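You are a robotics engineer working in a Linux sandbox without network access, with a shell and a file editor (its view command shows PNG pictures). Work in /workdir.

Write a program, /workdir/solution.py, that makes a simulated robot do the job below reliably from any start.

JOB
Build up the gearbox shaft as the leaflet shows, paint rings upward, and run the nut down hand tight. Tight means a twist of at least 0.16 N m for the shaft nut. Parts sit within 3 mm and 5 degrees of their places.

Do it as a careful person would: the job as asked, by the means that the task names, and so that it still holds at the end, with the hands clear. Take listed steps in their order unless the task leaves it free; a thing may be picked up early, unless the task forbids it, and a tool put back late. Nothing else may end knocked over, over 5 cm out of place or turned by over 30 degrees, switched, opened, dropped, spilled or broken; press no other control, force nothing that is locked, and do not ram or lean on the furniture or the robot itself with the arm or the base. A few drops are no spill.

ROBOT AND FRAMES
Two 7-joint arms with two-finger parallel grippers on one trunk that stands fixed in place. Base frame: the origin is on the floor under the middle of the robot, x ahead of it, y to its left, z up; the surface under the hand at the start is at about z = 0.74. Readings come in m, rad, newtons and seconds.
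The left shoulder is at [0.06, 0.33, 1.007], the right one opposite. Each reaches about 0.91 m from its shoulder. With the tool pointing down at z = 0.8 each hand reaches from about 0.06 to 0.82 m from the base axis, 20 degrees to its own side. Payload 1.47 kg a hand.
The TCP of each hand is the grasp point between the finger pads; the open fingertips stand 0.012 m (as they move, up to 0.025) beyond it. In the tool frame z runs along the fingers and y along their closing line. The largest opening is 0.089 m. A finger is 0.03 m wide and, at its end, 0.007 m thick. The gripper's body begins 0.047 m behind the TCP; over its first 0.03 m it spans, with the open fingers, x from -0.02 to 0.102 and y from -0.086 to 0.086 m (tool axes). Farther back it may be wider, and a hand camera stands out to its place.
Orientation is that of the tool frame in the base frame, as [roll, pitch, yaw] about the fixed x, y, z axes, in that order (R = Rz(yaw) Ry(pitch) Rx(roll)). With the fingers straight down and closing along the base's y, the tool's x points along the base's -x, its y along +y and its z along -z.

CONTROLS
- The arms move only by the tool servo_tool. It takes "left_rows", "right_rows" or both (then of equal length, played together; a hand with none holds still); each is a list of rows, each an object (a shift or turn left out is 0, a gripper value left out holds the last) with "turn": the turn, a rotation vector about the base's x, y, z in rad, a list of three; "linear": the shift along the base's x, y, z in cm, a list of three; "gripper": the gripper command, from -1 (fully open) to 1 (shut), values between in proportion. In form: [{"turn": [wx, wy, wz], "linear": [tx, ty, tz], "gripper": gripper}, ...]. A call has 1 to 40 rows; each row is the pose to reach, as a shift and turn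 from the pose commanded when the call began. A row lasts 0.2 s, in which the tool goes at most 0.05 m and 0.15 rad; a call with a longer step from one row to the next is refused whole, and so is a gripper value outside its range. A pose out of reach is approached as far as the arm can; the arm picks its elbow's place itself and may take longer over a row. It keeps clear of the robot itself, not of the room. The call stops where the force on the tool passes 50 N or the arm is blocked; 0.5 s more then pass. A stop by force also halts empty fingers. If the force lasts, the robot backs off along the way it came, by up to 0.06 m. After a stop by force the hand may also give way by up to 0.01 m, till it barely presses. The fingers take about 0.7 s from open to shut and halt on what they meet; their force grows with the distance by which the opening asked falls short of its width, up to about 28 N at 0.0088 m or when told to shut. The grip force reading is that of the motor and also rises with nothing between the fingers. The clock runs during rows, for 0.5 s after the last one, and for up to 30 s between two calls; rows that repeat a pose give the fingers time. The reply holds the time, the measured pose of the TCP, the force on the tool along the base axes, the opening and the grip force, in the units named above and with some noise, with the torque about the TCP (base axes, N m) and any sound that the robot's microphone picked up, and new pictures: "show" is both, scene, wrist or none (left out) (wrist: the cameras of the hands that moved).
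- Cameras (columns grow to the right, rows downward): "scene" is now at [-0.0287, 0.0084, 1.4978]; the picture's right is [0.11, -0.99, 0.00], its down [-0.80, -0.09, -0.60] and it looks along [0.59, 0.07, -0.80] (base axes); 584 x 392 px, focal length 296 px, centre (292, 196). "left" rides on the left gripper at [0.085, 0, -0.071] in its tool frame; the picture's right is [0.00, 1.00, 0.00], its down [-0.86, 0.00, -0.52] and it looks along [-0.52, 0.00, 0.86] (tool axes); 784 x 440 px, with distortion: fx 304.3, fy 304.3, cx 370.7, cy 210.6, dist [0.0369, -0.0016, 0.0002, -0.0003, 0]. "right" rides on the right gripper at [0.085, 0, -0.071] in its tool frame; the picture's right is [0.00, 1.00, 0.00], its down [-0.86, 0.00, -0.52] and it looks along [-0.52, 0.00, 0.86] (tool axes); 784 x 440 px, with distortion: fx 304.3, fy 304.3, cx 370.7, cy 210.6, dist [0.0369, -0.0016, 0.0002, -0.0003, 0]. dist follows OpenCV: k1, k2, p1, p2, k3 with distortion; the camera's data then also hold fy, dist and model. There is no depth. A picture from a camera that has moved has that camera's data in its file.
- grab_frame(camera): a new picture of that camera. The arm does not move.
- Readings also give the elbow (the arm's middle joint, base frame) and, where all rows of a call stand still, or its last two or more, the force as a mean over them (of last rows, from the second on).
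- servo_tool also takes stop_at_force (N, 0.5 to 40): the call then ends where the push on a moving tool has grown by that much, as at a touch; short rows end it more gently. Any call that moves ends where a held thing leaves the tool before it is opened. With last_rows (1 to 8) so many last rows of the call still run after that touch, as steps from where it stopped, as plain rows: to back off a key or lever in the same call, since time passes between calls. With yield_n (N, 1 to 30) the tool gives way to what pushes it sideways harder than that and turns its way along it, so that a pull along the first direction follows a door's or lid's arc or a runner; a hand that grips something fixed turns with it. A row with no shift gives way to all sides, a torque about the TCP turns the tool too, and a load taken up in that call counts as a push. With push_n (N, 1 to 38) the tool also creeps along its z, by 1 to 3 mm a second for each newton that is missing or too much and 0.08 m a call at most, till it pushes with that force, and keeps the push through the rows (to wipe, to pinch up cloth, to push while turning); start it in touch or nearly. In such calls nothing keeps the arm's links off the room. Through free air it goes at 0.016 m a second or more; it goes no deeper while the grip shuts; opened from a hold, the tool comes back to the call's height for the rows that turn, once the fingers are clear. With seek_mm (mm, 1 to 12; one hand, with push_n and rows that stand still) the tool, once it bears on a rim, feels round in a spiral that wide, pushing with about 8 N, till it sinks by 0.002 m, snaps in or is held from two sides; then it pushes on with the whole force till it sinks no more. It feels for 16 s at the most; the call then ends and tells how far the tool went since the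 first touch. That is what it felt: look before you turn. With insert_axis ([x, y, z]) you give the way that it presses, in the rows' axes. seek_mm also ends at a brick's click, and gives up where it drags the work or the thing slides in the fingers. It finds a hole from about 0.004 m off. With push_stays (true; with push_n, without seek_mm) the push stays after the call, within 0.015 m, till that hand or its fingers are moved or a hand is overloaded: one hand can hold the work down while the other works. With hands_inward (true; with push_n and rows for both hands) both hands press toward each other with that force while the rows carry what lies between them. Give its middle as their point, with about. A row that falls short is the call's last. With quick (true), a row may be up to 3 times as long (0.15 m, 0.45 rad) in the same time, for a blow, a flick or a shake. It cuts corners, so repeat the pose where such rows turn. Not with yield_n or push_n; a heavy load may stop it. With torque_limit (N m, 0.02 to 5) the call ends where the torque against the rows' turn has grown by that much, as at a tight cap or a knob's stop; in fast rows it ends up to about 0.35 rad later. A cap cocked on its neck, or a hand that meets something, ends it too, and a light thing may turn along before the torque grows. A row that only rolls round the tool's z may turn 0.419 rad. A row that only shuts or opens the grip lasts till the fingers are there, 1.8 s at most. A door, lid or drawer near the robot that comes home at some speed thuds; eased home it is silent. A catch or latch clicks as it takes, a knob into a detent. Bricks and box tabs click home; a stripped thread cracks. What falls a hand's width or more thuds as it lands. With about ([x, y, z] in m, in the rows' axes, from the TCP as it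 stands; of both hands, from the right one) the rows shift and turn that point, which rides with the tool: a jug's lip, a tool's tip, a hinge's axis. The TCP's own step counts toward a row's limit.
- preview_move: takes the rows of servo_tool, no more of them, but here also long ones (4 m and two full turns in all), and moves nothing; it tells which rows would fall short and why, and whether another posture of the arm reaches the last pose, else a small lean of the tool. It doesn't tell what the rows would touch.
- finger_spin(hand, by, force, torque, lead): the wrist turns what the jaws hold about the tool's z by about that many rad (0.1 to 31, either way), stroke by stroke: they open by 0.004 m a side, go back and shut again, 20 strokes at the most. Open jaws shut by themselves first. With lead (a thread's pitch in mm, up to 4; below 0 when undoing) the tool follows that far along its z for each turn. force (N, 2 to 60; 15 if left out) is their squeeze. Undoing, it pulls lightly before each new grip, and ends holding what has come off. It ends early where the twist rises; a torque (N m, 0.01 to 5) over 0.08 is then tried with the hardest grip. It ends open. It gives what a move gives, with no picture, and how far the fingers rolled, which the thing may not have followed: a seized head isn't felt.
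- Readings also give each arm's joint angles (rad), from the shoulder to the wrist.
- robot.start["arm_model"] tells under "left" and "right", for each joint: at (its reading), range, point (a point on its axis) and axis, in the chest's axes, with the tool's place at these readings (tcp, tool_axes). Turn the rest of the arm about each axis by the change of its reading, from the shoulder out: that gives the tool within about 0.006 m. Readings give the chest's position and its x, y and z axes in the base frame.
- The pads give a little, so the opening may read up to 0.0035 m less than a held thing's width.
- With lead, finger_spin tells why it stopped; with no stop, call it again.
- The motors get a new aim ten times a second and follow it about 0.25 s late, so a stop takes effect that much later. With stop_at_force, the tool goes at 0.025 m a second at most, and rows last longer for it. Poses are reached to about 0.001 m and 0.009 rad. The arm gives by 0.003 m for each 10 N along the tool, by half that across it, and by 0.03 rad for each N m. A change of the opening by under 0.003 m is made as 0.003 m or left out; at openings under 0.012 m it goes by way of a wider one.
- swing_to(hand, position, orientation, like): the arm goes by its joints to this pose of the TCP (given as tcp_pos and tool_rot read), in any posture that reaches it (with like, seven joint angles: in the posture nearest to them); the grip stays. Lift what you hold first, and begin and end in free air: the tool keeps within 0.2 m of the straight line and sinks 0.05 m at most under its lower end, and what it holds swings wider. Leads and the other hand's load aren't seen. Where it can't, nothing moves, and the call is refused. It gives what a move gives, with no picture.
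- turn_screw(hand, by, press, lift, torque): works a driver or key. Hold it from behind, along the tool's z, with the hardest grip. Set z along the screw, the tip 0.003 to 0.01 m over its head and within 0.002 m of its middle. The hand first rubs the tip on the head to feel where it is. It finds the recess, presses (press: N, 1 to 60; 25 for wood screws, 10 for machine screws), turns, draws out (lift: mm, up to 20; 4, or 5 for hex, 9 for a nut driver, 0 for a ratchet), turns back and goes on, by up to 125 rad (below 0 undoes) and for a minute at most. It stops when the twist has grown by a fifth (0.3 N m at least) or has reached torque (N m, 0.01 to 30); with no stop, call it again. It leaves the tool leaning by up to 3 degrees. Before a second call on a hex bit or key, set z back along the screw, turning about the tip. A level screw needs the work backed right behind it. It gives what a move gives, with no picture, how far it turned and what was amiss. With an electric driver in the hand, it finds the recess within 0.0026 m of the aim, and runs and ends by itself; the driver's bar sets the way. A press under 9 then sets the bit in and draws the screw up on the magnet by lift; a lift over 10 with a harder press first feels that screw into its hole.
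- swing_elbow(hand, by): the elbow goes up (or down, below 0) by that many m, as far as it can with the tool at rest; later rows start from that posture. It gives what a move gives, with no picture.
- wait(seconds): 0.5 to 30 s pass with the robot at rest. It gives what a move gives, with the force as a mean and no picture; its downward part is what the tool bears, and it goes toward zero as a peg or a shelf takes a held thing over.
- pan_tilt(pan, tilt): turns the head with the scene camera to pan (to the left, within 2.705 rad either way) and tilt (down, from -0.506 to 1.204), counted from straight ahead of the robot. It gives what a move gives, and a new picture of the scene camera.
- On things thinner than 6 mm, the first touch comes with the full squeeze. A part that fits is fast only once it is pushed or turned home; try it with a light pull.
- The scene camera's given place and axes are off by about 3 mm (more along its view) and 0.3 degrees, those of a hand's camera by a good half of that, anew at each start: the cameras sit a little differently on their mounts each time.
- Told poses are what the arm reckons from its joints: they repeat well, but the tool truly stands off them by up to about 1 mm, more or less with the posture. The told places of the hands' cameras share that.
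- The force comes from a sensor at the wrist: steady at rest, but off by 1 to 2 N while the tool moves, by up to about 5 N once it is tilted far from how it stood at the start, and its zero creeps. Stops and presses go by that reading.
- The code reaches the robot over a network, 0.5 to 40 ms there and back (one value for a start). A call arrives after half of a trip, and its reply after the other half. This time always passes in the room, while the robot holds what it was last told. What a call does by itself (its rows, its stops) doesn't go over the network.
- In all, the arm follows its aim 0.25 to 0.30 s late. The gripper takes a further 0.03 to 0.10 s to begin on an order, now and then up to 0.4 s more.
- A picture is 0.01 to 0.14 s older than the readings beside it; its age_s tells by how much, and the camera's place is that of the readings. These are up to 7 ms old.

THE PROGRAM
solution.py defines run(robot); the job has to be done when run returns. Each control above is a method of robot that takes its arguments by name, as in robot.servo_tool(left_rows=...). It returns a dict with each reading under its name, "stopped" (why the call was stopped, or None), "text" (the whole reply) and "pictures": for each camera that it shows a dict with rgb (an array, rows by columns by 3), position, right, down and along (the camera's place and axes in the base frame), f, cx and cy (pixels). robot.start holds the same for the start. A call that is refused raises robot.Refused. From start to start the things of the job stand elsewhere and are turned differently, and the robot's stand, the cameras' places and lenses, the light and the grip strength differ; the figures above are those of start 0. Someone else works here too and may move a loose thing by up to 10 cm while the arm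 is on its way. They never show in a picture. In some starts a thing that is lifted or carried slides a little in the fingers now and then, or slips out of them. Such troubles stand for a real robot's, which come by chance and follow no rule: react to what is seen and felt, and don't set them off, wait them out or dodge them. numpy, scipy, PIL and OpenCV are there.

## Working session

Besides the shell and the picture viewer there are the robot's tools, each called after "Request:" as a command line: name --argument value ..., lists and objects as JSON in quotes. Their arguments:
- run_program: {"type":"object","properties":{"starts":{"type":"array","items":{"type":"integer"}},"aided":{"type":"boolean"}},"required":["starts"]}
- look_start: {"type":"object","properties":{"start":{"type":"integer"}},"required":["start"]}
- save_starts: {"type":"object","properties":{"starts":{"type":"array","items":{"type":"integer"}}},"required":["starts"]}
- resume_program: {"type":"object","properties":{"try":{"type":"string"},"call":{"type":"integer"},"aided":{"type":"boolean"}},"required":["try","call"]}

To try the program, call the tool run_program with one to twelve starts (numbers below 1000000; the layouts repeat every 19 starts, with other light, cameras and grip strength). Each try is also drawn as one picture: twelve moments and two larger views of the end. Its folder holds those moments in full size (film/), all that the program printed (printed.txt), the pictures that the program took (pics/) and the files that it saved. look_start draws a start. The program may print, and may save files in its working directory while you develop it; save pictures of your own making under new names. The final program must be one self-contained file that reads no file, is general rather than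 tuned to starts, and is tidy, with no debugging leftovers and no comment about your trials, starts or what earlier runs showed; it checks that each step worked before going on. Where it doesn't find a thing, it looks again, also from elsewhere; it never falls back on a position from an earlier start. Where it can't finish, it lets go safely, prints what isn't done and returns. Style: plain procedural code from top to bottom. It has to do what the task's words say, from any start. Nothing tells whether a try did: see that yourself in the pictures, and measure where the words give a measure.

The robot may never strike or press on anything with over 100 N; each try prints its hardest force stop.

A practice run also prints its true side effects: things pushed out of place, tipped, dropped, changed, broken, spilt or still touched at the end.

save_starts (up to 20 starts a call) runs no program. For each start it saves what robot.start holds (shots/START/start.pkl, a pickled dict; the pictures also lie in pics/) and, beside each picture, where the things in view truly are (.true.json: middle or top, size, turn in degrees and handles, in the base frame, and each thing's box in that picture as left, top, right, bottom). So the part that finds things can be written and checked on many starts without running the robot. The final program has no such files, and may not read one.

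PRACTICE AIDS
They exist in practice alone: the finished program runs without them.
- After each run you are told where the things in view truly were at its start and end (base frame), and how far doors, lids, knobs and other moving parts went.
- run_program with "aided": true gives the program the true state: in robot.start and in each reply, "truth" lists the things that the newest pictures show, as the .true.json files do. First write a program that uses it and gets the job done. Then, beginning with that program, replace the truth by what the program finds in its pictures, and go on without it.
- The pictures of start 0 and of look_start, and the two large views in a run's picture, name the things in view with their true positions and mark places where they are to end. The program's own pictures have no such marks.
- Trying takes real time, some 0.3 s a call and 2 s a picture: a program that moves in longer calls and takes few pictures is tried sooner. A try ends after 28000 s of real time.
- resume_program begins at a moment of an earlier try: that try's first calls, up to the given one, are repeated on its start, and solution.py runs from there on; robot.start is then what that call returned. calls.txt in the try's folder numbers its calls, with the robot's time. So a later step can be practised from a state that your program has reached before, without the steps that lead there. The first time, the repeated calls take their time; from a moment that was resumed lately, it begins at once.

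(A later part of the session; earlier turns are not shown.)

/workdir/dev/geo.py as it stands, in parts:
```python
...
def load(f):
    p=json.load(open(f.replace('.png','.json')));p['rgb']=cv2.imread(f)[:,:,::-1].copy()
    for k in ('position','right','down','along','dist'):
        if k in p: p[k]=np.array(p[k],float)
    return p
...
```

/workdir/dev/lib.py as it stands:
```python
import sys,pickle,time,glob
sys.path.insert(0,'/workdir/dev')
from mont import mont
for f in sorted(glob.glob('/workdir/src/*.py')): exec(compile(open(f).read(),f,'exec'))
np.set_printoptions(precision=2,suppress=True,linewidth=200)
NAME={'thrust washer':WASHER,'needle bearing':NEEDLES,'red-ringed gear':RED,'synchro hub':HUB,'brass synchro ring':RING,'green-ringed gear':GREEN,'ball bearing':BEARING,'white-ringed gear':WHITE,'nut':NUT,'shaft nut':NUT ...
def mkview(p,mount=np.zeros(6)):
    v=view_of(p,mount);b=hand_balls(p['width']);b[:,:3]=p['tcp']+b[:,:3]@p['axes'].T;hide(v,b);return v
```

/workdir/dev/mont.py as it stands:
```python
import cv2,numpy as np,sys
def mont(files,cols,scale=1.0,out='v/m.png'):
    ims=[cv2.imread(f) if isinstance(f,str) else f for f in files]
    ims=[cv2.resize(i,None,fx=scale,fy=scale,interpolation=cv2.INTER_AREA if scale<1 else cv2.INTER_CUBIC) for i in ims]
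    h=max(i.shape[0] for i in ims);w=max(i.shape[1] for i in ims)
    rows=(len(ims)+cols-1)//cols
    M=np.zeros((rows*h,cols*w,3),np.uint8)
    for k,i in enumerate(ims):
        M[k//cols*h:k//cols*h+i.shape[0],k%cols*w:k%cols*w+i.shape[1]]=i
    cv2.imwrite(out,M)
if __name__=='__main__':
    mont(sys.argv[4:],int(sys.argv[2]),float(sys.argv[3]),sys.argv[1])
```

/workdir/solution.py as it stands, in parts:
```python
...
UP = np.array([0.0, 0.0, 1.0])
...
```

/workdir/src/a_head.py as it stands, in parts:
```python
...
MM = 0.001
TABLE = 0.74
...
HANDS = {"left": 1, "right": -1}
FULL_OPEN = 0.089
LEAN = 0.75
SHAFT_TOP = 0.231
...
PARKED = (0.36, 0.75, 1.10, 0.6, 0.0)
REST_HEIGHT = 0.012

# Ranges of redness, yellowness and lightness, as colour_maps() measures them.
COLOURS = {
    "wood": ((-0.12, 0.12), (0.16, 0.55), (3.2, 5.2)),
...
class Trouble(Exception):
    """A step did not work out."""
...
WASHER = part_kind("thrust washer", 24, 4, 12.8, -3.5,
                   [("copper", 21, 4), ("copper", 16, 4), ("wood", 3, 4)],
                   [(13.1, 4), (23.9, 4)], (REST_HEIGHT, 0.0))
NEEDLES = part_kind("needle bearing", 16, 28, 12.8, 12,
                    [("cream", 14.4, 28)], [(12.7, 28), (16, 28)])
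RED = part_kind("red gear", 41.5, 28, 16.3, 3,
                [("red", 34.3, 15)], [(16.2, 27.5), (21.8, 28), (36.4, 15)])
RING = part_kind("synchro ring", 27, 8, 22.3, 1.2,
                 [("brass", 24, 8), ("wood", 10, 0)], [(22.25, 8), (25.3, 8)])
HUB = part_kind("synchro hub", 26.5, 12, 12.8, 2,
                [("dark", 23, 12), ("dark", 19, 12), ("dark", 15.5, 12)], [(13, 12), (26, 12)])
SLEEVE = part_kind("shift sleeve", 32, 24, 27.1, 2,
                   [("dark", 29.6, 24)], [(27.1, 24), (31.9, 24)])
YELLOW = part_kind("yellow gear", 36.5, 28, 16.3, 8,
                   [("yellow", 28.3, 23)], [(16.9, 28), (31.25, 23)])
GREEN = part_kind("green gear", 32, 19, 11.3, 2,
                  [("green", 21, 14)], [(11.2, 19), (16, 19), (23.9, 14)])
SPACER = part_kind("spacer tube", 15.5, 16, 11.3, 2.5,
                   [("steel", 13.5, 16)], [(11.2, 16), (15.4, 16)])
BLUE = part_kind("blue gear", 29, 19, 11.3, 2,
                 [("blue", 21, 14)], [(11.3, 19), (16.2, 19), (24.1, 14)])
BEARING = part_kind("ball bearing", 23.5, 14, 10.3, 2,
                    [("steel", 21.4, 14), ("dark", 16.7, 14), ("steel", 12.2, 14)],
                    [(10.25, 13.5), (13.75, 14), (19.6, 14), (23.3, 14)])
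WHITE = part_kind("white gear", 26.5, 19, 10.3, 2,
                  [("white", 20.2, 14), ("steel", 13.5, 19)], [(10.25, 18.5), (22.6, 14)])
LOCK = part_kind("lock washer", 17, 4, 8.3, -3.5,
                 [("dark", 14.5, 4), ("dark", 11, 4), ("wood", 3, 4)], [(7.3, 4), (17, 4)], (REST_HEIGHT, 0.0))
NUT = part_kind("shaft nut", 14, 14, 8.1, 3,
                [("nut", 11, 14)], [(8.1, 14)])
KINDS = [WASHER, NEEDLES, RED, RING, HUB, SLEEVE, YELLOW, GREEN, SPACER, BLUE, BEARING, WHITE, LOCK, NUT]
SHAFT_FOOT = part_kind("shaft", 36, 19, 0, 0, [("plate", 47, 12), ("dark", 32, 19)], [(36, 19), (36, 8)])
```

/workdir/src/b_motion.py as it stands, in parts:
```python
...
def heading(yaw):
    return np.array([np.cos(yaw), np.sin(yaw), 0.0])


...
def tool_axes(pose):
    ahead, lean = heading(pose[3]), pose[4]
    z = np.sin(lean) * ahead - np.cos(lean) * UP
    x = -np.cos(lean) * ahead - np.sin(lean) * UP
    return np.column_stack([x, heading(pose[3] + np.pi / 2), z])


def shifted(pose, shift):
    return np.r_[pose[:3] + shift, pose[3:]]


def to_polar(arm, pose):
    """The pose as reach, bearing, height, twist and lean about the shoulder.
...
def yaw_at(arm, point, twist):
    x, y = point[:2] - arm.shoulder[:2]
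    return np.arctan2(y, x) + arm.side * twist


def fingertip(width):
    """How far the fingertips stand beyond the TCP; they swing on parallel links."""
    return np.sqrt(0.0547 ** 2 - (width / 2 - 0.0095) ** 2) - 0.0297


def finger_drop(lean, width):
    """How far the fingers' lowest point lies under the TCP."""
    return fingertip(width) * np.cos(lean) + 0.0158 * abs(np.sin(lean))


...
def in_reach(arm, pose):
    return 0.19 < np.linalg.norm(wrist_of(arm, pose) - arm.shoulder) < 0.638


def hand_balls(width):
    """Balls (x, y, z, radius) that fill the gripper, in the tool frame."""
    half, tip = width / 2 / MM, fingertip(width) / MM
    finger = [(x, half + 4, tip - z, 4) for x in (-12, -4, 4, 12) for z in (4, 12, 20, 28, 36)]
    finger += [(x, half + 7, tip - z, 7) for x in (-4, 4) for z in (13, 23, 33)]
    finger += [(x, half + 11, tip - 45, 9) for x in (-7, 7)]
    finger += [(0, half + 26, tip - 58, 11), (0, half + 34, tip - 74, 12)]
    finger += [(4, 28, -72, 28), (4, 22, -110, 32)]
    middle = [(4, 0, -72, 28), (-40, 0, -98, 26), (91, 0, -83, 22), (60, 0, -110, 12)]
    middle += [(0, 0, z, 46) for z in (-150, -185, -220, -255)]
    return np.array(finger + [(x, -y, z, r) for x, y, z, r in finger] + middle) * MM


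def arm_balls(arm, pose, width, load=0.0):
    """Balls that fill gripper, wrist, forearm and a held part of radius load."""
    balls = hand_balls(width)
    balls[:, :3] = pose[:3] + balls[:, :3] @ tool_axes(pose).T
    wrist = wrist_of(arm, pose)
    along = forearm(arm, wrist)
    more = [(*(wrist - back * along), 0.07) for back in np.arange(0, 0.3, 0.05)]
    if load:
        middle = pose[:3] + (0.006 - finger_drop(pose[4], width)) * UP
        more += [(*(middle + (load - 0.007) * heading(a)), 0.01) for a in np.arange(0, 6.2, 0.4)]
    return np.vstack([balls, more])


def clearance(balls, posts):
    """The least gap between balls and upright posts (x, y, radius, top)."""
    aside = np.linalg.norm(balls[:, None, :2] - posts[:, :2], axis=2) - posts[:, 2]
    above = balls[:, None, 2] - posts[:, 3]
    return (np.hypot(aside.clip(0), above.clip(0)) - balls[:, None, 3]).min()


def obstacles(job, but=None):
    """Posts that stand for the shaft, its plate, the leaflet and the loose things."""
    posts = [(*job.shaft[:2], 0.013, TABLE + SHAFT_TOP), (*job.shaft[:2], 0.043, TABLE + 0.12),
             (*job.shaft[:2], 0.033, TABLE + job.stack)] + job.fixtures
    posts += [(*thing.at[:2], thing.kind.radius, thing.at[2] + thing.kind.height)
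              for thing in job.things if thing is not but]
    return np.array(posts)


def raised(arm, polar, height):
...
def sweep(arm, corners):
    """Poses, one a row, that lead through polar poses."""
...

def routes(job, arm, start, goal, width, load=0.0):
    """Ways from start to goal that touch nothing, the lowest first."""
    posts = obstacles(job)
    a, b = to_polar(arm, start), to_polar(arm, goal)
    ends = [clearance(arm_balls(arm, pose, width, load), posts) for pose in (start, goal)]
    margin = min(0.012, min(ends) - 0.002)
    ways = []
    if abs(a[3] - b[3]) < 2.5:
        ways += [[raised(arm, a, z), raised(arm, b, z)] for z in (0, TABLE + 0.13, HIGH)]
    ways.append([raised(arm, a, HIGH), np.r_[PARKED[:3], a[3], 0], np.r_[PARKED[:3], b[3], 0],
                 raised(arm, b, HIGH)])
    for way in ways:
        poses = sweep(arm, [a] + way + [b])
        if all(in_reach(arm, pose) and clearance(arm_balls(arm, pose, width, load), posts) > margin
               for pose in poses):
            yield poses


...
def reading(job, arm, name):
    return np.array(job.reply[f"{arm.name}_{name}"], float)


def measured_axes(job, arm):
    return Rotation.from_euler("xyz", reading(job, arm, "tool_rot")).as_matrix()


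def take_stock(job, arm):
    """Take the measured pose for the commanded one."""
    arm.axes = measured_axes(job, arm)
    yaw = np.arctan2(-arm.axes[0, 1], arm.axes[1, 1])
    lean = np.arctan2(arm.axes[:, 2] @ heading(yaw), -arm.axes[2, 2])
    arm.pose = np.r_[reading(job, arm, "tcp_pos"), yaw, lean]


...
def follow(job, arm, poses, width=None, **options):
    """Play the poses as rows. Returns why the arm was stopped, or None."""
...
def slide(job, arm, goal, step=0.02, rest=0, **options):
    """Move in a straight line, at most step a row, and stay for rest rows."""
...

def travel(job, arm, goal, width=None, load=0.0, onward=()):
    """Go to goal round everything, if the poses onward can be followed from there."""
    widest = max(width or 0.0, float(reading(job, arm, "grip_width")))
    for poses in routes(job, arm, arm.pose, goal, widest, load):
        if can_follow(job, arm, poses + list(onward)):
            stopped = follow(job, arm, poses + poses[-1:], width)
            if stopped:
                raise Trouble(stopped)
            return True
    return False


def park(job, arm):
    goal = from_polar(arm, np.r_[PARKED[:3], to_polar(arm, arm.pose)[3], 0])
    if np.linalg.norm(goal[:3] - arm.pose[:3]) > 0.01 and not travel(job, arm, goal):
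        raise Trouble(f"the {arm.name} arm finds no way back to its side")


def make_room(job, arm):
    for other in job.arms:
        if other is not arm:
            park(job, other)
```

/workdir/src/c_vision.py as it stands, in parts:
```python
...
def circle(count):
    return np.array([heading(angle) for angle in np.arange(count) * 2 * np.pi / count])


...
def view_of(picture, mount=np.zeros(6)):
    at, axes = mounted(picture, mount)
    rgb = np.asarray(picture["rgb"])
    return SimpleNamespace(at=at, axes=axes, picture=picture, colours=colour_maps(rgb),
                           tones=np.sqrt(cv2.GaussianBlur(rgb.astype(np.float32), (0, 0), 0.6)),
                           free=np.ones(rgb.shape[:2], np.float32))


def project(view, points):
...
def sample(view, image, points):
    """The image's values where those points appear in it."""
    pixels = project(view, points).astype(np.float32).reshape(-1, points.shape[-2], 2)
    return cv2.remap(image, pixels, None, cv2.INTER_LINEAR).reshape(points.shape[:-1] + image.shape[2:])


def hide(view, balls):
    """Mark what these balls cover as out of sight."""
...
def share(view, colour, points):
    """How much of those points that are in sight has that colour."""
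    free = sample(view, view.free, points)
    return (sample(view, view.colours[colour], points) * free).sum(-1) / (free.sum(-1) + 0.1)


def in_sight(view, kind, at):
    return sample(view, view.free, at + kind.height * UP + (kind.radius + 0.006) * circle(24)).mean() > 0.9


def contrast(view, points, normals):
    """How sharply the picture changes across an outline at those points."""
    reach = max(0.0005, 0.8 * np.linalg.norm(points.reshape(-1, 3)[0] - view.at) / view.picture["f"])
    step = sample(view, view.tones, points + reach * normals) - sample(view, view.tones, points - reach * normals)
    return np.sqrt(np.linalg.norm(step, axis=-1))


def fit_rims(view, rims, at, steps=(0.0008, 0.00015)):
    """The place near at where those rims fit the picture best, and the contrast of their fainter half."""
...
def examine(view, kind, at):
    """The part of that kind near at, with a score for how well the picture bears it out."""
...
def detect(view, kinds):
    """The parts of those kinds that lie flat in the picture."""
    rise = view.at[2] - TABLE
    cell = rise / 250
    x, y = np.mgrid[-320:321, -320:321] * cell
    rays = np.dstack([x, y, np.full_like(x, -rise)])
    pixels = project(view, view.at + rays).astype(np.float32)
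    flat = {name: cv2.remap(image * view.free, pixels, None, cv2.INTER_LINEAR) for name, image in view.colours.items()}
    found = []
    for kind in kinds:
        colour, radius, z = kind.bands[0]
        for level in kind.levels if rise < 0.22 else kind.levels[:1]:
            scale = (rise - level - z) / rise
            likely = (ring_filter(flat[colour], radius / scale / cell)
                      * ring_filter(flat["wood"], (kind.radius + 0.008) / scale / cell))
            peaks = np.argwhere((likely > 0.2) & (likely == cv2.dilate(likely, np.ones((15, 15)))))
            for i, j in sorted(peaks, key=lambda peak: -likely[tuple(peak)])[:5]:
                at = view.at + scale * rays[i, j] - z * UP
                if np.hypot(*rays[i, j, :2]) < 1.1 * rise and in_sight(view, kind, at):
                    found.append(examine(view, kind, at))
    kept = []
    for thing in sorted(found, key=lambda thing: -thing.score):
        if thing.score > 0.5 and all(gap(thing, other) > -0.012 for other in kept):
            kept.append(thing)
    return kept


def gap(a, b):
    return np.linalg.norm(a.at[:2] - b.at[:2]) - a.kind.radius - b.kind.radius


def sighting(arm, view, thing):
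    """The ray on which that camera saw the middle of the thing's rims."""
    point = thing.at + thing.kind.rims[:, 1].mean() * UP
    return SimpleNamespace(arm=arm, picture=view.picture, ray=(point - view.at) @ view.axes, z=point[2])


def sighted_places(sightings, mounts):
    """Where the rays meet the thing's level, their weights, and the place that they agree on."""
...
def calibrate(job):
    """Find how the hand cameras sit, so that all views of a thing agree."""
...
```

```bash
cd /workdir && ls src dev && cat > dev/show5.py <<'E'
exec(open('dev/lib.py').read())
ims=[]
for s in (1,3,4):
    D=pickle.load(open(f'runs/009_start{s}/data.pkl','rb'));sh,lf=D['rough']
    for p in D['shaft']:
        v=mkview(p);ims.append(cv2.resize(cv2.getRectSubPix(p['rgb'][:,:,::-1].copy(),(130,130),tuple(map(float,project(v,sh+.2*UP)))),None,fx=2,fy=2,interpolation=cv2.INTER_CUBIC))
    for p in D['survey'][3::4]:
        v=mkview(p);ims.append(cv2.resize(cv2.getRectSubPix(p['rgb'][:,:,::-1].copy(),(130,130),tuple(map(float,project(v,sh)))),None,fx=2,fy=2,interpolation=cv2.INTER_CUBIC))
mont(ims,6,1,'v/m.png')
E
python3 dev/show5.py
```

```text
dev:
base.py
col.py
col2.py
collect.py
geo.py
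lib.py
mont.py
rz.py
show1.py
show2.py
show3.py
show4.py
tcal.py
tdet.py

src:
a_head.py
b_motion.py
c_vision.py
```

View /workdir/v/m.png

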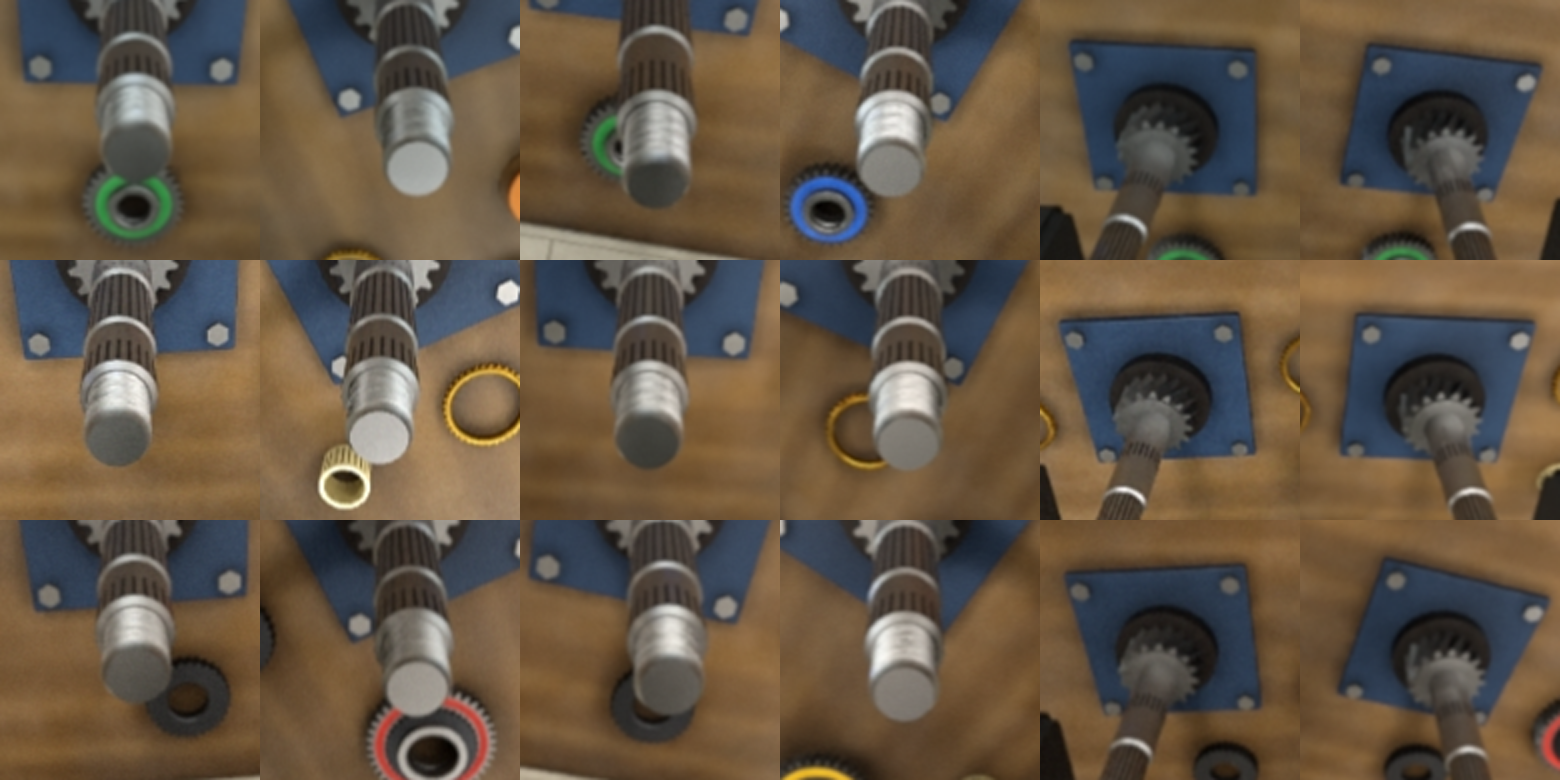

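```bash
cd /workdir && cat >> src/a_head.py <<'E'

# The leaflet's order: each part, the height at which its close fit begins, and that of its seat, in mm.
STEPS = [(WASHER, 122, 46), (NEEDLES, 122, 50), (RED, 78, 50), (RING, 78, 70), (HUB, 122, 78),
         (SLEEVE, 90, 70), (RING, 94, 90), (NEEDLES, 122, 90), (YELLOW, 118, 90), (WASHER, 122, 118),
         (GREEN, 176, 122), (SPACER, 176, 141), (BLUE, 176, 157), (BEARING, 209, 176), (WHITE, 209, 190),
         (LOCK, 231, 209), (NUT, 231, 213)]
E
cat >> src/c_vision.py <<'E'


def nut_angle(view, thing):
    """The way that one of the nut's flats faces."""
    angles = np.radians(np.arange(60))
    normals = np.array([[heading(angle + side * np.pi / 3) for side in np.arange(6).repeat(7)] for angle in angles])
    along = np.cross(UP, normals) * np.tile(np.linspace(-0.007, 0.007, 7), 6)[:, None]
    points = thing.at + NUT.height * UP + NUT.radius * normals + along
    return angles[ndimage.gaussian_filter1d(contrast(view, points, normals).mean(1), 2, mode="wrap").argmax()]
E
cat > src/d_find.py <<'E'


# ---------------------------------------------------------------- finding things

def find_plate(view):
    """Roughly where the blue plate lies on the wooden table, or None."""
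    x, y = np.mgrid[0.25:1.0:0.005, -0.6:0.6:0.005]
    points = np.dstack([x, y, np.full_like(x, TABLE + 0.008)])
    red, _, blue = sample(view, view.tones ** 2 + 8, points).transpose(2, 0, 1)
    likely = (cv2.blur(np.float32(blue > 1.25 * red), (25, 25), borderType=cv2.BORDER_CONSTANT)
              * cv2.blur(np.float32(red > 1.15 * blue), (61, 61), borderType=cv2.BORDER_CONSTANT)
              * (abs(x - 0.605) < 0.245))
    if likely.max() < 0.15:
        return None
    return np.r_[points.reshape(-1, 3)[likely.argmax(), :2], TABLE]


def find_leaflet(view, shaft):
    """Points along the foot of the leaflet that stands behind the shaft, or None."""
    x, y = np.mgrid[0.05:0.7:0.005, -0.45:0.45:0.005]
    tones = sample(view, view.tones ** 2 + 8, shaft + np.dstack([x, y, 0 * x]))
    wood = np.median(sample(view, view.tones ** 2 + 8, shaft + 0.12 * circle(90)), axis=0)
    pale = np.uint8((tones[..., 2] > 1.9 * wood[2]) & (tones[..., 0] > 1.1 * wood[0]))
    for step in (cv2.MORPH_CLOSE, cv2.MORPH_OPEN):
        pale = cv2.morphologyEx(pale, step, np.ones((1, 15), np.uint8))
    labels, count = ndimage.label(pale)
    if not count:
        return None
    sheet = labels == 1 + np.bincount(labels.ravel())[1:].argmax()
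    columns = np.flatnonzero(sheet.any(0))
    front, aside = x[sheet.argmax(0)[columns], 0], y[0, columns]
    foot = front < np.percentile(front, 30) + 0.05
    slope, offset = siegelslopes(front[foot], aside[foot])
    aside = aside[abs(front - slope * aside - offset) < 0.015]
    return [shaft + [slope * side + offset, side, 0] for side in np.linspace(aside.min(), aside.max(), 16)]


def find_fixtures(job):
    """Find shaft and leaflet with the head camera."""
    for pan, tilt in ((0.0, 0.93), (0.25, 0.8), (-0.25, 0.8)):
        view = view_of(job.robot.pan_tilt(pan=pan, tilt=tilt)["pictures"]["scene"])
        job.shaft = find_plate(view)
        foot = None if job.shaft is None else find_leaflet(view, job.shaft)
        if foot:
            job.leaflet = [point + [0.6 * z + 0.005, 0, z] for point in foot for z in np.arange(0.02, 0.3, 0.025)]
            return
    raise Trouble("the shaft and its leaflet are not in sight")


def look(job, arm):
    view = view_of(job.robot.grab_frame(camera=arm.name)["pictures"][arm.name], job.mounts[arm.name])
    hide(view, arm_balls(arm, arm.pose, opening(job, arm)))
    hide(view, [np.r_[point + [0.015, 0, 0], 0.016] for point in job.leaflet])
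    hide(view, [np.r_[job.shaft + z * UP, 0.035 if z < job.stack else 0.016] for z in np.arange(0.02, 0.24, 0.01)])
    return view


def take_note(job, arm, view):
    """Bring the list of loose things up to date with a picture. Returns those seen in it."""
    job.things = [thing for thing in job.things if not is_gone(view, thing)]
    seen = []
    for thing in detect(view, KINDS):
        distance = np.linalg.norm(thing.at - view.at)
        thing.trust, thing.sightings = thing.score / distance, [sighting(arm, view, thing)]
        rivals = [other for other in job.things if gap(thing, other) < -0.012]
        same = [other for other in rivals if other.kind is thing.kind and np.linalg.norm(other.at - thing.at) < 0.011]
        if same:
            same[0].sightings += thing.sightings
            if thing.trust > same[0].trust or distance < 0.22:
                same[0].at, same[0].trust = thing.at, thing.trust
            seen.append(same[0])
        elif all(other.kind is thing.kind or other.trust < thing.trust for other in rivals):
            job.things = [other for other in job.things if gap(thing, other) >= -0.012] + [thing]
            seen.append(thing)
    return seen


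def is_gone(view, thing):
    _, radius, z = thing.kind.bands[0]
    return (in_sight(view, thing.kind, thing.at) and np.linalg.norm(thing.at - view.at) < 0.35
            and share(view, "wood", thing.at + z * UP + radius * circle(36)) > 0.7
            and examine(view, thing.kind, thing.at).score < 0.1)


def viewpoint(arm, point, distance, twist, lean):
    """The pose from which the hand's camera sees that point well clear of the fingers."""
    pose = np.r_[point, yaw_at(arm, point, twist), lean]
    sight = np.sin(lean + 0.33) * heading(pose[3]) - np.cos(lean + 0.33) * UP
    return shifted(pose, -distance * sight - tool_axes(pose) @ [0.085, 0, -0.071])


def go_and_look(job, arm, point, distance, twists=(0.5, 0.9, 1.4, 2.0), leans=(0.0, 0.25, 0.5)):
    """A view of that point from the first of those stances that the arm can take, or None."""
    for lean in leans:
        for twist in twists:
            pose = viewpoint(arm, point, distance, twist, lean)
            if (is_easy(arm, pose) and clearance(arm_balls(arm, pose, FULL_OPEN), obstacles(job)) > 0.012
                    and travel(job, arm, pose, FULL_OPEN)):
                return look(job, arm)
    return None


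def nearest_first(job, point):
    return sorted(job.arms, key=lambda arm: np.linalg.norm(point - arm.shoulder))


def find_foot(view, near):
    """Where the shaft's dark foot stands on the plate."""
    places = near + 0.002 * np.array([(x, y, 0) for x in range(-12, 13) for y in range(-12, 13)])
    shares = [sample(view, view.colours[colour], places[:, None] + z * UP + radius * circle(36)).mean(1)
              for colour, radius, z in SHAFT_FOOT.bands]
    at, _ = fit_rims(view, SHAFT_FOOT.rims, places[np.prod(shares, 0).argmax()], (0.0015, 0.0005, 0.00015))
    return SimpleNamespace(kind=SHAFT_FOOT, at=at)


def survey(job):
    """Look the table over with both hands, then settle the cameras' mounts and the shaft's place."""
    feet = []
    for arm in job.arms:
        spots = [job.shaft + [x, arm.side * y, 0] for x, y in SURVEY]
        for spot in spots:
            view = go_and_look(job, arm, spot, 0.38)
            if view:
                take_note(job, arm, view)
                if sample(view, view.tones, job.shaft + 0.05 * circle(12)).any(-1).all():
                    feet.append(sighting(arm, view, find_foot(view, job.shaft)))
        marks = [thing for thing in job.things if len(thing.sightings) > 1 and len(thing.kind.levels) == 1]
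        if marks:
            mark = min(marks, key=lambda thing: np.linalg.norm(thing.at[:2] - [0.42, 0.3 * arm.side]))
            for twist, lean in ((0.5, LEAN), (0.5, 0.0), (2.0, 0.0), (3.6, 0.0), (2.0, 0.5)):
                view = go_and_look(job, arm, mark.at + 0.01 * UP, 0.17, (twist,), (lean,))
                if view:
                    take_note(job, arm, view)
    if len(feet) < 2:
        raise Trouble("the shaft's foot is not in sight")
    calibrate(job)
    job.shaft[:2] = np.median(sighted_places(feet, job.mounts)[0], axis=0)


def search(job, kind):
    """Look all over the table, from where the last part went missing on, till one of that kind is seen."""
    spots = [job.shaft + [x, side * y, 0] for x, y in SURVEY + [(-0.1, 0.55), (0.15, 0.55), (0.32, 0.35)]
             for side in HANDS.values()]
    spots = [job.last_seen] + sorted(spots, key=lambda spot: np.linalg.norm(spot - job.last_seen))
    for distance, twists in ((0.33, (0.5, 0.9, 1.4)), (0.27, (1.9, 1.5, 1.1))):
        for spot in spots:
            for arm in nearest_first(job, spot):
                view = go_and_look(job, arm, spot, distance, twists)
                if view:
                    take_note(job, arm, view)
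                    break
            if any(thing.kind is kind for thing in job.things):
                return
    raise Trouble(f"no {kind.name} is in sight")


def close_look(job, thing, arms):
    """Measure from close by where the thing lies. Returns whether it is there."""
    for twists in ((0.5, 0.9, 1.4, 2.0), (1.7, 1.2, 2.3, 0.7)):
        for arm in arms:
            view = go_and_look(job, arm, thing.at + thing.kind.height * UP, 0.15, twists)
            if view:
                if any(thing is other for other in take_note(job, arm, view)):
                    thing.angle = nut_angle(view, thing)
                    return True
                if is_gone(view, thing):
                    return False
                break
    return False
E
cat > src/e_job.py <<'E'


# ---------------------------------------------------------------- gripping

def grip_pose(kind, at, yaw, lean):
    """The pose that holds a part of that kind with the middle of its underside at that point."""
    width = 2 * kind.radius
    corner = fingertip(width) * np.sin(lean) - 0.0158 * np.cos(lean)
    ahead = max(corner, 0.002) if lean == LEAN else corner + 0.002 if lean else 0.0
    return np.r_[at - ahead * heading(yaw) + (kind.grip + finger_drop(lean, width)) * UP, yaw, lean]


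def open_width(kind):
    return min(2 * kind.radius + 0.014, FULL_OPEN)


def holds(job, arm, kind):
    return -0.004 < opening(job, arm) - 2 * kind.radius < 0.0015


def grips(job, thing, arms, lean):
    """The ways (arm, pose) to take the thing with that lean, the best first."""
    kind, posts, rated = thing.kind, obstacles(job, thing), []
    yaws = thing.angle + np.arange(6) * np.pi / 3 if kind is NUT else np.arange(36) * np.pi / 18
    for arm in arms:
        for yaw in yaws:
            pose = grip_pose(kind, thing.at, yaw, lean)
            if is_easy(arm, pose) and is_easy(arm, shifted(pose, HOVER * UP)):
                room = clearance(arm_balls(arm, pose, open_width(kind)), posts)
                reach, _, _, twist, _ = to_polar(arm, pose)
                if room > 0.003:
                    rated.append((abs(twist - 0.7) + 3 * reach - 200 * min(room, 0.014), arm, pose))
    return [(arm, pose) for _, arm, pose in sorted(rated, key=lambda way: way[0])]


def over_shaft(job, arm, kind):
    """The poses that hold such a part over the shaft's tip."""
    poses = [grip_pose(kind, job.shaft + (SHAFT_TOP + 0.015) * UP, yaw_at(arm, job.shaft, twist), lean_for(kind))
             for twist in ((np.pi, 2.0) if kind is NUT else (0.5, 0.9))]
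    return [pose for pose in poses if is_easy(arm, pose)]


def lean_for(kind):
    """The nut is held from straight above; for the rest the hand leans, to pass beside the shaft."""
    return 0.0 if kind is NUT else LEAN


def set_grip(job, arm, width):
    follow(job, arm, [arm.pose] * 4, width)


def pick(job, thing, ways):
    """Take the thing in the first of those ways that works out, and lift it. Returns the arm."""
    kind = thing.kind
    for arm, pose in ways[:12]:
        if travel(job, arm, shifted(pose, HOVER * UP), open_width(kind), onward=[pose]):
            break
    else:
        raise Trouble(f"the {kind.name} is out of reach")
    seen = examine(look(job, arm), kind, thing.at)
    log("hover", kind.name, arm.name, to_polar(arm, pose), (seen.at - thing.at) / MM, seen.score, seen.detail)
    if seen.score < 0.2 or np.linalg.norm(seen.at - thing.at) > 0.003:
        raise Trouble(f"the {kind.name} has moved")
    stopped = slide(job, arm, shifted(pose, 0.035 * UP), stop_at_force=8) or slide(job, arm, pose, 0.003, 1, stop_at_force=5)
    if stopped:
        height = reading(job, arm, "tcp_pos")[2] - pose[2]
        log("touch", height / MM, stopped)
        slide(job, arm, shifted(pose, (HOVER if height > 0.004 else height + 0.001) * UP))
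        if height > 0.004:
            raise Trouble(f"something is in the way at the {kind.name}")
    set_grip(job, arm, 0.0)
    state(job, arm, "gripped")
    if not holds(job, arm, kind):
        set_grip(job, arm, open_width(kind))
        slide(job, arm, shifted(pose, HOVER * UP))
        raise Trouble(f"the fingers missed the {kind.name}")
    forget(job, thing)
    if thing.at[2] > TABLE + 0.01:
        job.rests.append(thing.at)
    arm.load = kind
    slide(job, arm, shifted(pose, 0.02 * UP), 0.005) or slide(job, arm, shifted(pose, HOVER * UP))
    check_hold(job, arm)
    return arm


def forget(job, thing):
    job.things = [other for other in job.things if other is not thing]
    job.last_seen = np.r_[thing.at[:2], TABLE]


def check_hold(job, arm):
    kind = arm.load
    if "left the tool" in (job.reply["stopped"] or "") or not holds(job, arm, kind):
        arm.load, job.last_seen = None, np.r_[arm.pose[:2], TABLE]
        raise Trouble(f"the {kind.name} slipped out of the fingers")


# ---------------------------------------------------------------- fitting

def held_at(job, arm):
    """Where the middle of the held part's underside is, by the arm's readings."""
    return reading(job, arm, "tcp_pos") - grip_pose(arm.load, np.zeros(3), *arm.pose[3:])[:3]


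def feel(job, arm, way, play):
    """Move the held part sideways till its bore touches the shaft. Returns how far that is."""
    start = arm.pose
    if play > 0.005:
        slide(job, arm, shifted(start, (play - 0.003) * way), 0.002, stop_at_force=4)
    touched = slide(job, arm, shifted(start, (play + 0.005) * way), 0.0006, stop_at_force=2.5)
    check_hold(job, arm)
    distance = (reading(job, arm, "tcp_pos") - start[:3]) @ way
    slide(job, arm, start, 0.005)
    if not touched:
        raise Trouble("the shaft is not inside the part")
    return distance


def centre(job, arm, shaft_radius):
    """Centre the held part round the shaft by touch."""
    play = arm.load.bore - shaft_radius
    for way in (heading(arm.pose[3]), heading(arm.pose[3] + np.pi / 2)):
        ahead, behind = feel(job, arm, way, play), feel(job, arm, -way, play)
        log("  centre", round((ahead - behind) / 2 / MM, 2), "play", round((ahead + behind) / 2 / MM, 2), round(play / MM, 2))
        slide(job, arm, shifted(arm.pose, (ahead - behind) / 2 * way))


def lower(job, arm, height, step, force):
    """Lower the held part's underside to that height over the table. Returns by how much it stays short."""
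    pose = arm.pose
    goal = np.r_[pose[:2], grip_pose(arm.load, (TABLE + height) * UP, *pose[3:])[2:]]
    slide(job, arm, goal, step, stop_at_force=force)
    check_hold(job, arm)
    state(job, arm, f"lower {height / MM:.0f}: {(held_at(job, arm)[2] - TABLE) / MM:.1f}")
    return held_at(job, arm)[2] - TABLE - height


def carry_to_shaft(job, arm):
    for pose in over_shaft(job, arm, arm.load):
        if travel(job, arm, pose):
            return
    raise Trouble("there is no way to the shaft")


def fit(job, arm, gate, seat):
    """Lead the held part down the shaft to its seat and let go of it."""
    kind = arm.load
    carry_to_shaft(job, arm)
    spy(job, arm, "over")
    if kind is not LOCK:
        if lower(job, arm, 0.214, 0.002, 4) > 0.003:
            raise Trouble(f"the {kind.name} does not go over the shaft's tip")
        centre(job, arm, 0.008)
        log("  felt shaft", arm.name, (held_at(job, arm) - job.shaft)[:2] / MM)
        if kind.bore < 0.013 and gate < 0.2:
            lower(job, arm, gate + 0.004, 0.004, 4)
            centre(job, arm, 0.011 if gate < 0.17 else 0.01)
    lower(job, arm, gate + 0.004, 0.005, 5)
    short = lower(job, arm, seat - 0.003, 0.002, 5) - 0.003
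    spy(job, arm, "down")
    if short > 0.0045:
        log("NOT SEATED", short / MM)
    let_go(job, arm)


def let_go(job, arm):
    kind = arm.load
    slide(job, arm, np.r_[arm.pose[:2], reading(job, arm, "tcp_pos")[2], arm.pose[3:]])
    set_grip(job, arm, open_width(kind))
    arm.load = None
    back = -0.09 * heading(arm.pose[3]) if arm.pose[4] == LEAN else 0.03 * UP
    slide(job, arm, shifted(arm.pose, 0.012 * UP), 0.005)
    slide(job, arm, shifted(arm.pose, back + 0.03 * UP))


def run_nut_down(job, arm, seat):
    carry_to_shaft(job, arm)
    spy(job, arm, "over")
    lower(job, arm, seat, 0.001, 4)
    spy(job, arm, "down")
    for _ in range(4):
        job.reply = job.robot.finger_spin(hand=arm.name, by=25, force=15, torque=0.3, lead=2)
        take_stock(job, arm)
        state(job, arm, f"spin {(held_at(job, arm)[2] - TABLE) / MM:.1f}")
        spy(job, arm, "spun")
    let_go(job, arm)


# ---------------------------------------------------------------- the job

def fetch(job, kind):
    """Find a part of that kind and lift it in the grip that it is fitted with. Returns the arm."""
    if not any(thing.kind is kind for thing in job.things):
        search(job, kind)
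    arms = [arm for arm in job.arms if over_shaft(job, arm, kind)]
    thing = max((thing for thing in job.things if thing.kind is kind), key=lambda thing: thing.trust)
    if not close_look(job, thing, nearest_first(job, thing.at)):
        forget(job, thing)
        raise Trouble(f"the {kind.name} is not where it was")
    return pick(job, thing, grips(job, thing, arms, lean_for(kind)))


def do_step(job, kind, gate, seat):
    for _ in range(5):
        try:
            arm = fetch(job, kind)
            if kind is NUT:
                run_nut_down(job, arm, seat)
            else:
                fit(job, arm, gate, seat)
            job.stack = max(job.stack, seat + kind.height)
            return
        except Trouble as trouble:
            print(trouble)
            if any(arm.load for arm in job.arms):
                break
    raise Trouble(f"the {kind.name} is not fitted")


def run(robot):
    arms = [SimpleNamespace(name=name, side=side, shoulder=np.array([0.06, 0.33 * side, 1.007]), load=None)
            for name, side in HANDS.items()]
    job = SimpleNamespace(robot=robot, reply=robot.start, arms=arms, mounts={name: np.zeros(6) for name in HANDS},
                          things=[], rests=[], stack=0.046)
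    for arm in arms:
        take_stock(job, arm)
        follow(job, arm, sweep(arm, [to_polar(arm, arm.pose), np.array(PARKED)]))
    try:
        find_fixtures(job)
        job.last_seen = job.shaft
        survey(job)
        for kind, gate, seat in STEPS:
            do_step(job, kind, gate * MM, seat * MM)
    except Trouble as trouble:
        print(trouble)
    for arm in arms:
        park(job, arm)
E
python3 - <<'E'
s=open('/workdir/src/b_motion.py').read()
s=s.replace('''             (*job.shaft[:2], 0.033, TABLE + job.stack)] + job.fixtures
    posts += [(*thing.at[:2], thing.kind.radius, thing.at[2] + thing.kind.height)
''','''             (*job.shaft[:2], 0.033, TABLE + job.stack)]
    posts += [(job.shaft[0] + x, job.shaft[1] + y, 0.036, TABLE + 0.013) for x in (-0.037, 0.037) for y in (-0.037, 0.037)]
    posts += [(x, y, 0.018, z) for x, y, z in job.leaflet]
    posts += [(x, y, 0.028, z + 0.004) for x, y, z in job.rests]
    posts += [(*thing.at[:2], thing.kind.radius, thing.at[2] + thing.kind.height)
''')
s=s.replace('''def hand_balls(''','''def is_easy(arm, pose):
    """Whether the pose is in reach and keeps off the wrist's end stop."""
    return in_reach(arm, pose) and 0.35 < to_polar(arm, pose)[3] < 5.93


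def hand_balls(''')
s=s.replace('''def measured_axes(''','''def opening(job, arm):
    return float(job.reply[f"{arm.name}_grip_width"])


def measured_axes(''')
s=s.replace('''def arm_balls(arm, pose, width, load=0.0):
    """Balls that fill gripper, wrist, forearm and a held part of radius load."""''','''def arm_balls(arm, pose, width):
    """Balls that fill gripper, wrist, forearm and the held part."""''')
s=s.replace("    if load:\n","    if arm.load:\n").replace("(load - 0.007)","(arm.load.radius - 0.007)")
s=s.replace("goal, width, load=0.0)","goal, width)").replace("width, load)","width)").replace("widest, load)","widest)")
s=s.replace("np.r_[PARKED[:3], a[3], 0], np.r_[PARKED[:3], b[3], 0],\n                 raised","np.r_[PARKED[:3], a[3], lean], np.r_[PARKED[:3], b[3], lean],\n                 raised")
s=s.replace("    ways = []\n","    ways, lean = [], a[4] if arm.load else 0.0\n")
s=s.replace('''def travel(job, arm, goal, width=None, load=0.0, onward=()):
    """Go to goal round everything, if the poses onward can be followed from there."""
    widest = max(width or 0.0, float(reading(job, arm, "grip_width")))
''','''def travel(job, arm, goal, width=None, onward=()):
    """Go to goal, with the other arm out of the way, if the poses onward can be followed from there."""
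    for other in job.arms:
        if other is not arm:
            park(job, other)
    return go_round(job, arm, goal, width, onward)


def go_round(job, arm, goal, width=None, onward=()):
    widest = max(width or 0.0, opening(job, arm))
''')
s=s.replace('''            if stopped:
                raise Trouble(stopped)
            return True''','''            if arm.load:
                check_hold(job, arm)
            if stopped:
                raise Trouble(stopped)
            return True''')
s=s.replace("and not travel(job, arm, goal):","and not go_round(job, arm, goal):")
s=s[:s.index("\n\ndef make_room")]
open('/workdir/src/b_motion.py','w').write(s)
s=open('/workdir/src/a_head.py').read()
s=s.replace("REST_HEIGHT = 0.012\n","REST_HEIGHT = 0.012\nHOVER = 0.07\nSURVEY = [(-0.12, 0.36), (0.12, 0.36), (0.12, 0.11), (-0.12, 0.11)]\n")
open('/workdir/src/a_head.py','w').write(s)
s=open('/workdir/src/c_vision.py').read()
s=s.replace("< 1.1 * rise","< max(1.1 * rise, 0.17)").replace("cell = rise / 250","cell = max(rise, 0.17) / 250")
open('/workdir/src/c_vision.py','w').write(s)
E
cat > dev/overlay.py <<'E'


# ---- development overlay
import pickle, time
np.set_printoptions(precision=2, suppress=True, linewidth=200)
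_L = open('log.txt', 'w')
_NAME = {'thrust washer':WASHER,'needle bearing':NEEDLES,'red-ringed gear':RED,'synchro hub':HUB,'brass synchro ring':RING,'green-ringed gear':GREEN,'ball bearing':BEARING,'white-ringed gear':WHITE,'shaft nut':NUT,'shift sleeve':SLEEVE,'yellow-ringed gear':YELLOW,'spacer tube':SPACER,'blue-ringed gear':BLUE,'dark lock washer':LOCK}
def log(*a): print(*a, file=_L, flush=True)
def _notes(r):
    keys=('clock','left_','right_','chest','head pan','left joints allow','right joints allow','pictures')
    return [l[:230] for l in r['text'].split('\n') if l and not l.startswith(keys) and "row's line" not in l]
def state(job, arm, tag):
    r = job.reply; h = arm.name
    log('  ', tag, 't', r['clock'], 'e', (reading(job, arm, 'tcp_pos') - arm.pose[:3]) / MM, 'F', r[h+'_wrist_force'], 'w', r[h+'_grip_width'], 'STOP' if r['stopped'] else '', _notes(r) or '')
def spy(job, arm, tag):
    if 'truth' not in job.robot.start or not arm.load: return
    at = held_at(job, arm)
    for cam in (arm.name, 'scene'):
        r = job.robot.servo_tool(**{arm.name + '_rows': [{}]}, show='wrist' if cam != 'scene' else cam)
        T = [t for t in r.get('truth') or [] if _NAME.get(t['name']) is arm.load and np.linalg.norm(t['centre'] - at) < .05]
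        if T: return log('   spy', tag, 'off', (np.array(T[0]['centre']) - at - arm.load.height / 2 * UP) / MM, 'tilt', T[0]['tilt'], (np.array(T[0]['foot_top_z']) - TABLE) / MM)
_survey = survey
def survey(job):
    _survey(job)
    log('shaft', job.shaft / MM, 'mounts', job.mounts['left'] / MM, job.mounts['right'] / MM, 'things', len(job.things), 't', job.reply['clock'])
    T = job.robot.start.get('truth')
    if T:
        E = np.array([min((t.at[:2] - x['centre'][:2] for x in T), key=np.linalg.norm) / MM for t in job.things if t.kind is not NUT])
        ok = np.linalg.norm(E, axis=1) < 8
        log('survey err', E[ok].mean(0), E[ok].std(0), ok.sum(), len(ok))
_do_step = do_step
def do_step(job, kind, gate, seat):
    log('STEP', kind.name, seat / MM, 't', job.reply['clock'])
    _do_step(job, kind, gate, seat)
_print = print
def print(*a, **k):
    _print(*a, **k)
    if 'file' not in k: log('PRINT', *a)
E
cat > mk.sh <<'E'
#!/bin/bash
cd /workdir; cat src/*.py dev/overlay.py "$@" > solution.py; python3 -m py_compile solution.py && wc -l solution.py
E
chmod +x mk.sh; ./mk.sh
cat > dev/tplan.py <<'E'
exec(open('dev/lib.py').read())
for s in range(19):
    st=pickle.load(open(f'shots/{s}/start.pkl','rb'))
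    import json,os
    T=json.load(open(glob.glob(f'shots/{s}/pics/*scene*.true.json')[0]))['things']
    f=f'runs/009_start{s}/data.pkl'
    p=st['pictures']['scene']
    if os.path.exists(f): D=pickle.load(open(f,'rb'));p=D['scene'];T=D['truth']
    v=view_of(p);sh=find_plate(v);foot=find_leaflet(v,sh)
    arms=[SimpleNamespace(name=name, side=side, shoulder=np.array([0.06, 0.33 * side, 1.007]), load=None) for name, side in HANDS.items()]
    job=SimpleNamespace(arms=arms,shaft=sh,rests=[],stack=.046,leaflet=[point + [0.6 * z + 0.005, 0, z] for point in foot for z in np.arange(0.02, 0.3, 0.025)])
    job.things=[SimpleNamespace(kind=NAME[t['name']],at=np.r_[t['centre'][:2],t['foot_top_z'][0]],angle=0) for t in T if t['name'] in NAME]
    out=[]
    for kind,gate,seat in STEPS[:-1]:
        c=[t for t in job.things if t.kind is kind]
        if not c: out.append('?');continue
        t=c[0];g=grips(job,t,arms,LEAN)
        if g: a,p=g[0];out.append(f'{a.name[0]}{to_polar(a,p)[3]:.1f}/{clearance(arm_balls(a,p,open_width(kind)),obstacles(job,t))*1000:.0f}')
        else: out.append(f'NONE[{kind.name} {t.at[:2]} {len(grips(job,t,arms,.4))} {len(grips(job,t,arms,0))}]')
        forget(job,t);job.stack=seat*MM+kind.height
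        if t.at[2]>.75: job.rests.append(t.at)
    print(s,sh[:2],(foot[0]-sh)[:2],(foot[-1]-sh)[:2],[len(over_shaft(job,a,NUT)) for a in arms],' '.join(out))
E
python3 dev/tplan.py
```

```text
977 solution.py
0 [0.54 0.05] [ 0.2  -0.24] [0.23 0.18] [2, 2] l0.6/57 l0.4/15 l0.4/22 r0.7/20 l4.7/18 r0.4/18 l0.8/55 l0.8/165 r0.4/15 r0.7/39 l0.8/27 r0.7/46 r0.7/17 r0.8/22 l0.8/175 r0.6/35
1 [0.59 0.06] [ 0.23 -0.22] [0.26 0.2 ] [2, 2] l0.6/25 r0.8/14 l0.8/16 r0.5/21 l0.8/57 r0.4/18 l0.9/12 l0.7/27 r0.7/63 r0.7/47 l4.9/19 r0.7/63 r0.9/19 l0.7/59 l0.7/103 r0.7/51
2 [ 0.64 -0.01] [ 0.24 -0.21] [0.18 0.2 ] [0, 0] l0.7/52 l0.7/26 l0.6/17 r1.2/22 l0.7/40 r0.5/27 l0.7/16 l5.1/3 r0.7/25 r0.6/68 l0.7/15 r0.7/67 r4.7/34 l0.7/46 l0.6/47 r0.5/33
3 [0.58 0.  ] [ 0.23 -0.27] [0.23 0.16] [2, 2] l1.0/14 r0.6/30 l1.3/25 l1.4/12 l0.6/31 r0.7/20 l0.6/3 r0.6/20 r1.1/31 r0.7/31 l1.1/15 r0.7/53 r1.4/24 l0.7/139 r0.7/37 r0.6/28
4 [0.49 0.05] [ 0.21 -0.32] [0.19 0.16] [2, 2] l0.7/53 r0.6/27 l0.6/6 r0.7/45 r5.0/10 r0.6/27 l1.3/38 NONE[needle bearing [0.7 0.2] 0 0] r1.1/21 r0.6/25 l0.6/37 r0.6/37 l0.7/57 l0.7/36 l0.6/104 r0.7/69
5 [ 0.63 -0.1 ] [ 0.26 -0.26] [0.24 0.16] [0, 2] l0.8/30 r0.8/17 l0.5/14 r0.7/32 l1.1/17 r0.5/19 l0.7/47 r5.2/32 r4.5/35 r0.7/24 l0.7/29 r0.7/54 l0.6/25 l0.7/192 r0.7/21 r0.7/20
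6 [ 0.57 -0.05] [ 0.2  -0.21] [0.19 0.22] [2, 2] l0.8/29 r0.6/56 l0.8/14 r0.4/28 r1.0/13 r5.2/53 l0.8/32 r0.7/32 r0.7/26 r0.7/30 l0.5/3 r0.7/22 l0.7/29 l0.6/62 l0.7/42 r0.7/41
7 [0.59 0.01] [ 0.21 -0.28] [0.21 0.14] [2, 2] l0.8/26 r0.5/15 r1.5/16 r0.9/25 NONE[synchro hub [0.7  0.03] 0 11] r0.6/14 l0.9/22 l0.6/18 r0.7/17 r0.6/48 l0.6/29 r0.7/39 r1.0/11 l0.8/18 r0.7/56 r0.8/53
8 [ 0.65 -0.04] [ 0.27 -0.31] [0.21 0.12] [0, 2] l0.6/54 l0.4/10 l0.9/23 r0.6/48 NONE[synchro hub [ 0.77 -0.04] 1 0] r0.6/43 l0.7/27 l0.9/17 r0.7/21 r0.8/43 l0.6/39 r0.8/89 r0.7/11 l0.6/72 l0.6/69 r0.6/79
9 [0.58 0.05] [ 0.26 -0.19] [0.25 0.23] [2, 2] l0.6/22 l0.7/8 l0.6/46 r0.6/20 l5.1/15 r0.6/17 l0.4/22 l0.8/28 l0.8/24 r0.7/15 l1.6/24 r0.7/39 r0.6/71 l0.4/12 l0.7/52 r0.7/118
10 [0.58 0.1 ] [ 0.26 -0.27] [0.21 0.15] [2, 0] l0.7/47 l1.3/16 l0.6/22 r0.8/27 l0.7/79 l0.9/26 l1.3/29 l0.7/18 r0.9/17 r0.6/55 l4.6/17 r0.6/67 r1.2/21 l1.4/24 l0.6/37 r0.8/44
11 [ 0.53 -0.01] [ 0.23 -0.26] [0.22 0.16] [2, 2] l0.6/70 l1.3/7 l0.6/56 r0.8/51 r1.3/20 r0.8/58 l0.6/23 l2.1/25 r0.8/35 r0.8/35 l0.7/17 r0.6/100 r2.5/26 l0.5/30 r0.7/27 r0.7/29
12 [ 0.58 -0.09] [ 0.2  -0.27] [0.2  0.15] [0, 2] l0.7/35 r0.7/21 l0.7/32 r0.4/30 r5.4/10 r0.7/118 l0.7/101 r0.8/26 r0.4/31 r1.0/18 l0.7/35 r0.6/32 r0.6/21 l0.7/78 l0.7/85 r0.8/36
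13 [0.54 0.1 ] [ 0.23 -0.24] [0.22 0.18] [2, 2] l0.7/29 l4.3/11 l0.9/22 r0.7/18 r0.6/30 l0.6/27 l1.8/24 l0.7/22 r0.7/40 r0.7/56 l2.4/16 l0.8/30 r0.7/52 l0.7/68 l0.9/78 r0.8/37
14 [ 0.54 -0.1 ] [ 0.22 -0.15] [0.24 0.27] [2, 2] r0.6/26 r0.9/50 l1.3/30 r0.7/27 r0.8/16 r0.9/22 l0.8/39 r0.7/34 r1.0/25 r0.7/74 l0.7/49 r0.7/78 r1.6/15 l0.7/26 l0.7/144 r0.8/40
15 [0.48 0.01] [ 0.2 -0.1] [0.23 0.33] [2, 2] l0.7/19 l1.0/24 l0.7/31 r0.7/32 l1.0/15 r0.6/24 l0.4/14 l1.0/23 r0.7/17 r0.8/97 l0.7/80 r0.7/28 l1.8/3 l0.8/81 l0.8/16 r0.7/40
16 [0.53 0.15] [ 0.2 -0.1] [0.2  0.33] [2, 0] l0.7/19 r0.7/49 l0.7/27 r0.7/97 l3.8/12 r0.5/24 l0.6/43 r1.1/3 r0.6/39 l0.8/53 l0.8/29 l0.7/19 r0.8/30 l0.4/14 l0.6/48 r0.6/15
17 [ 0.63 -0.05] [ 0.21 -0.32] [0.16 0.11] [0, 2] l0.6/27 r0.7/26 l0.7/32 r0.8/53 r1.1/18 r0.7/25 l0.5/23 r0.6/57 r4.8/24 r0.8/48 l0.6/28 r0.5/15 r0.8/69 l0.7/44 l0.6/113 r0.7/54
18 [0.58 0.  ] [ 0.21 -0.23] [0.23 0.2 ] [2, 2] l0.7/45 r0.5/7 l0.7/45 r0.7/54 r0.9/6 r0.7/42 l0.7/15 r0.6/40 r0.7/62 r0.8/37 l0.7/45 r0.7/14 l0.6/54 l0.6/45 l0.8/22 r0.8/46
```

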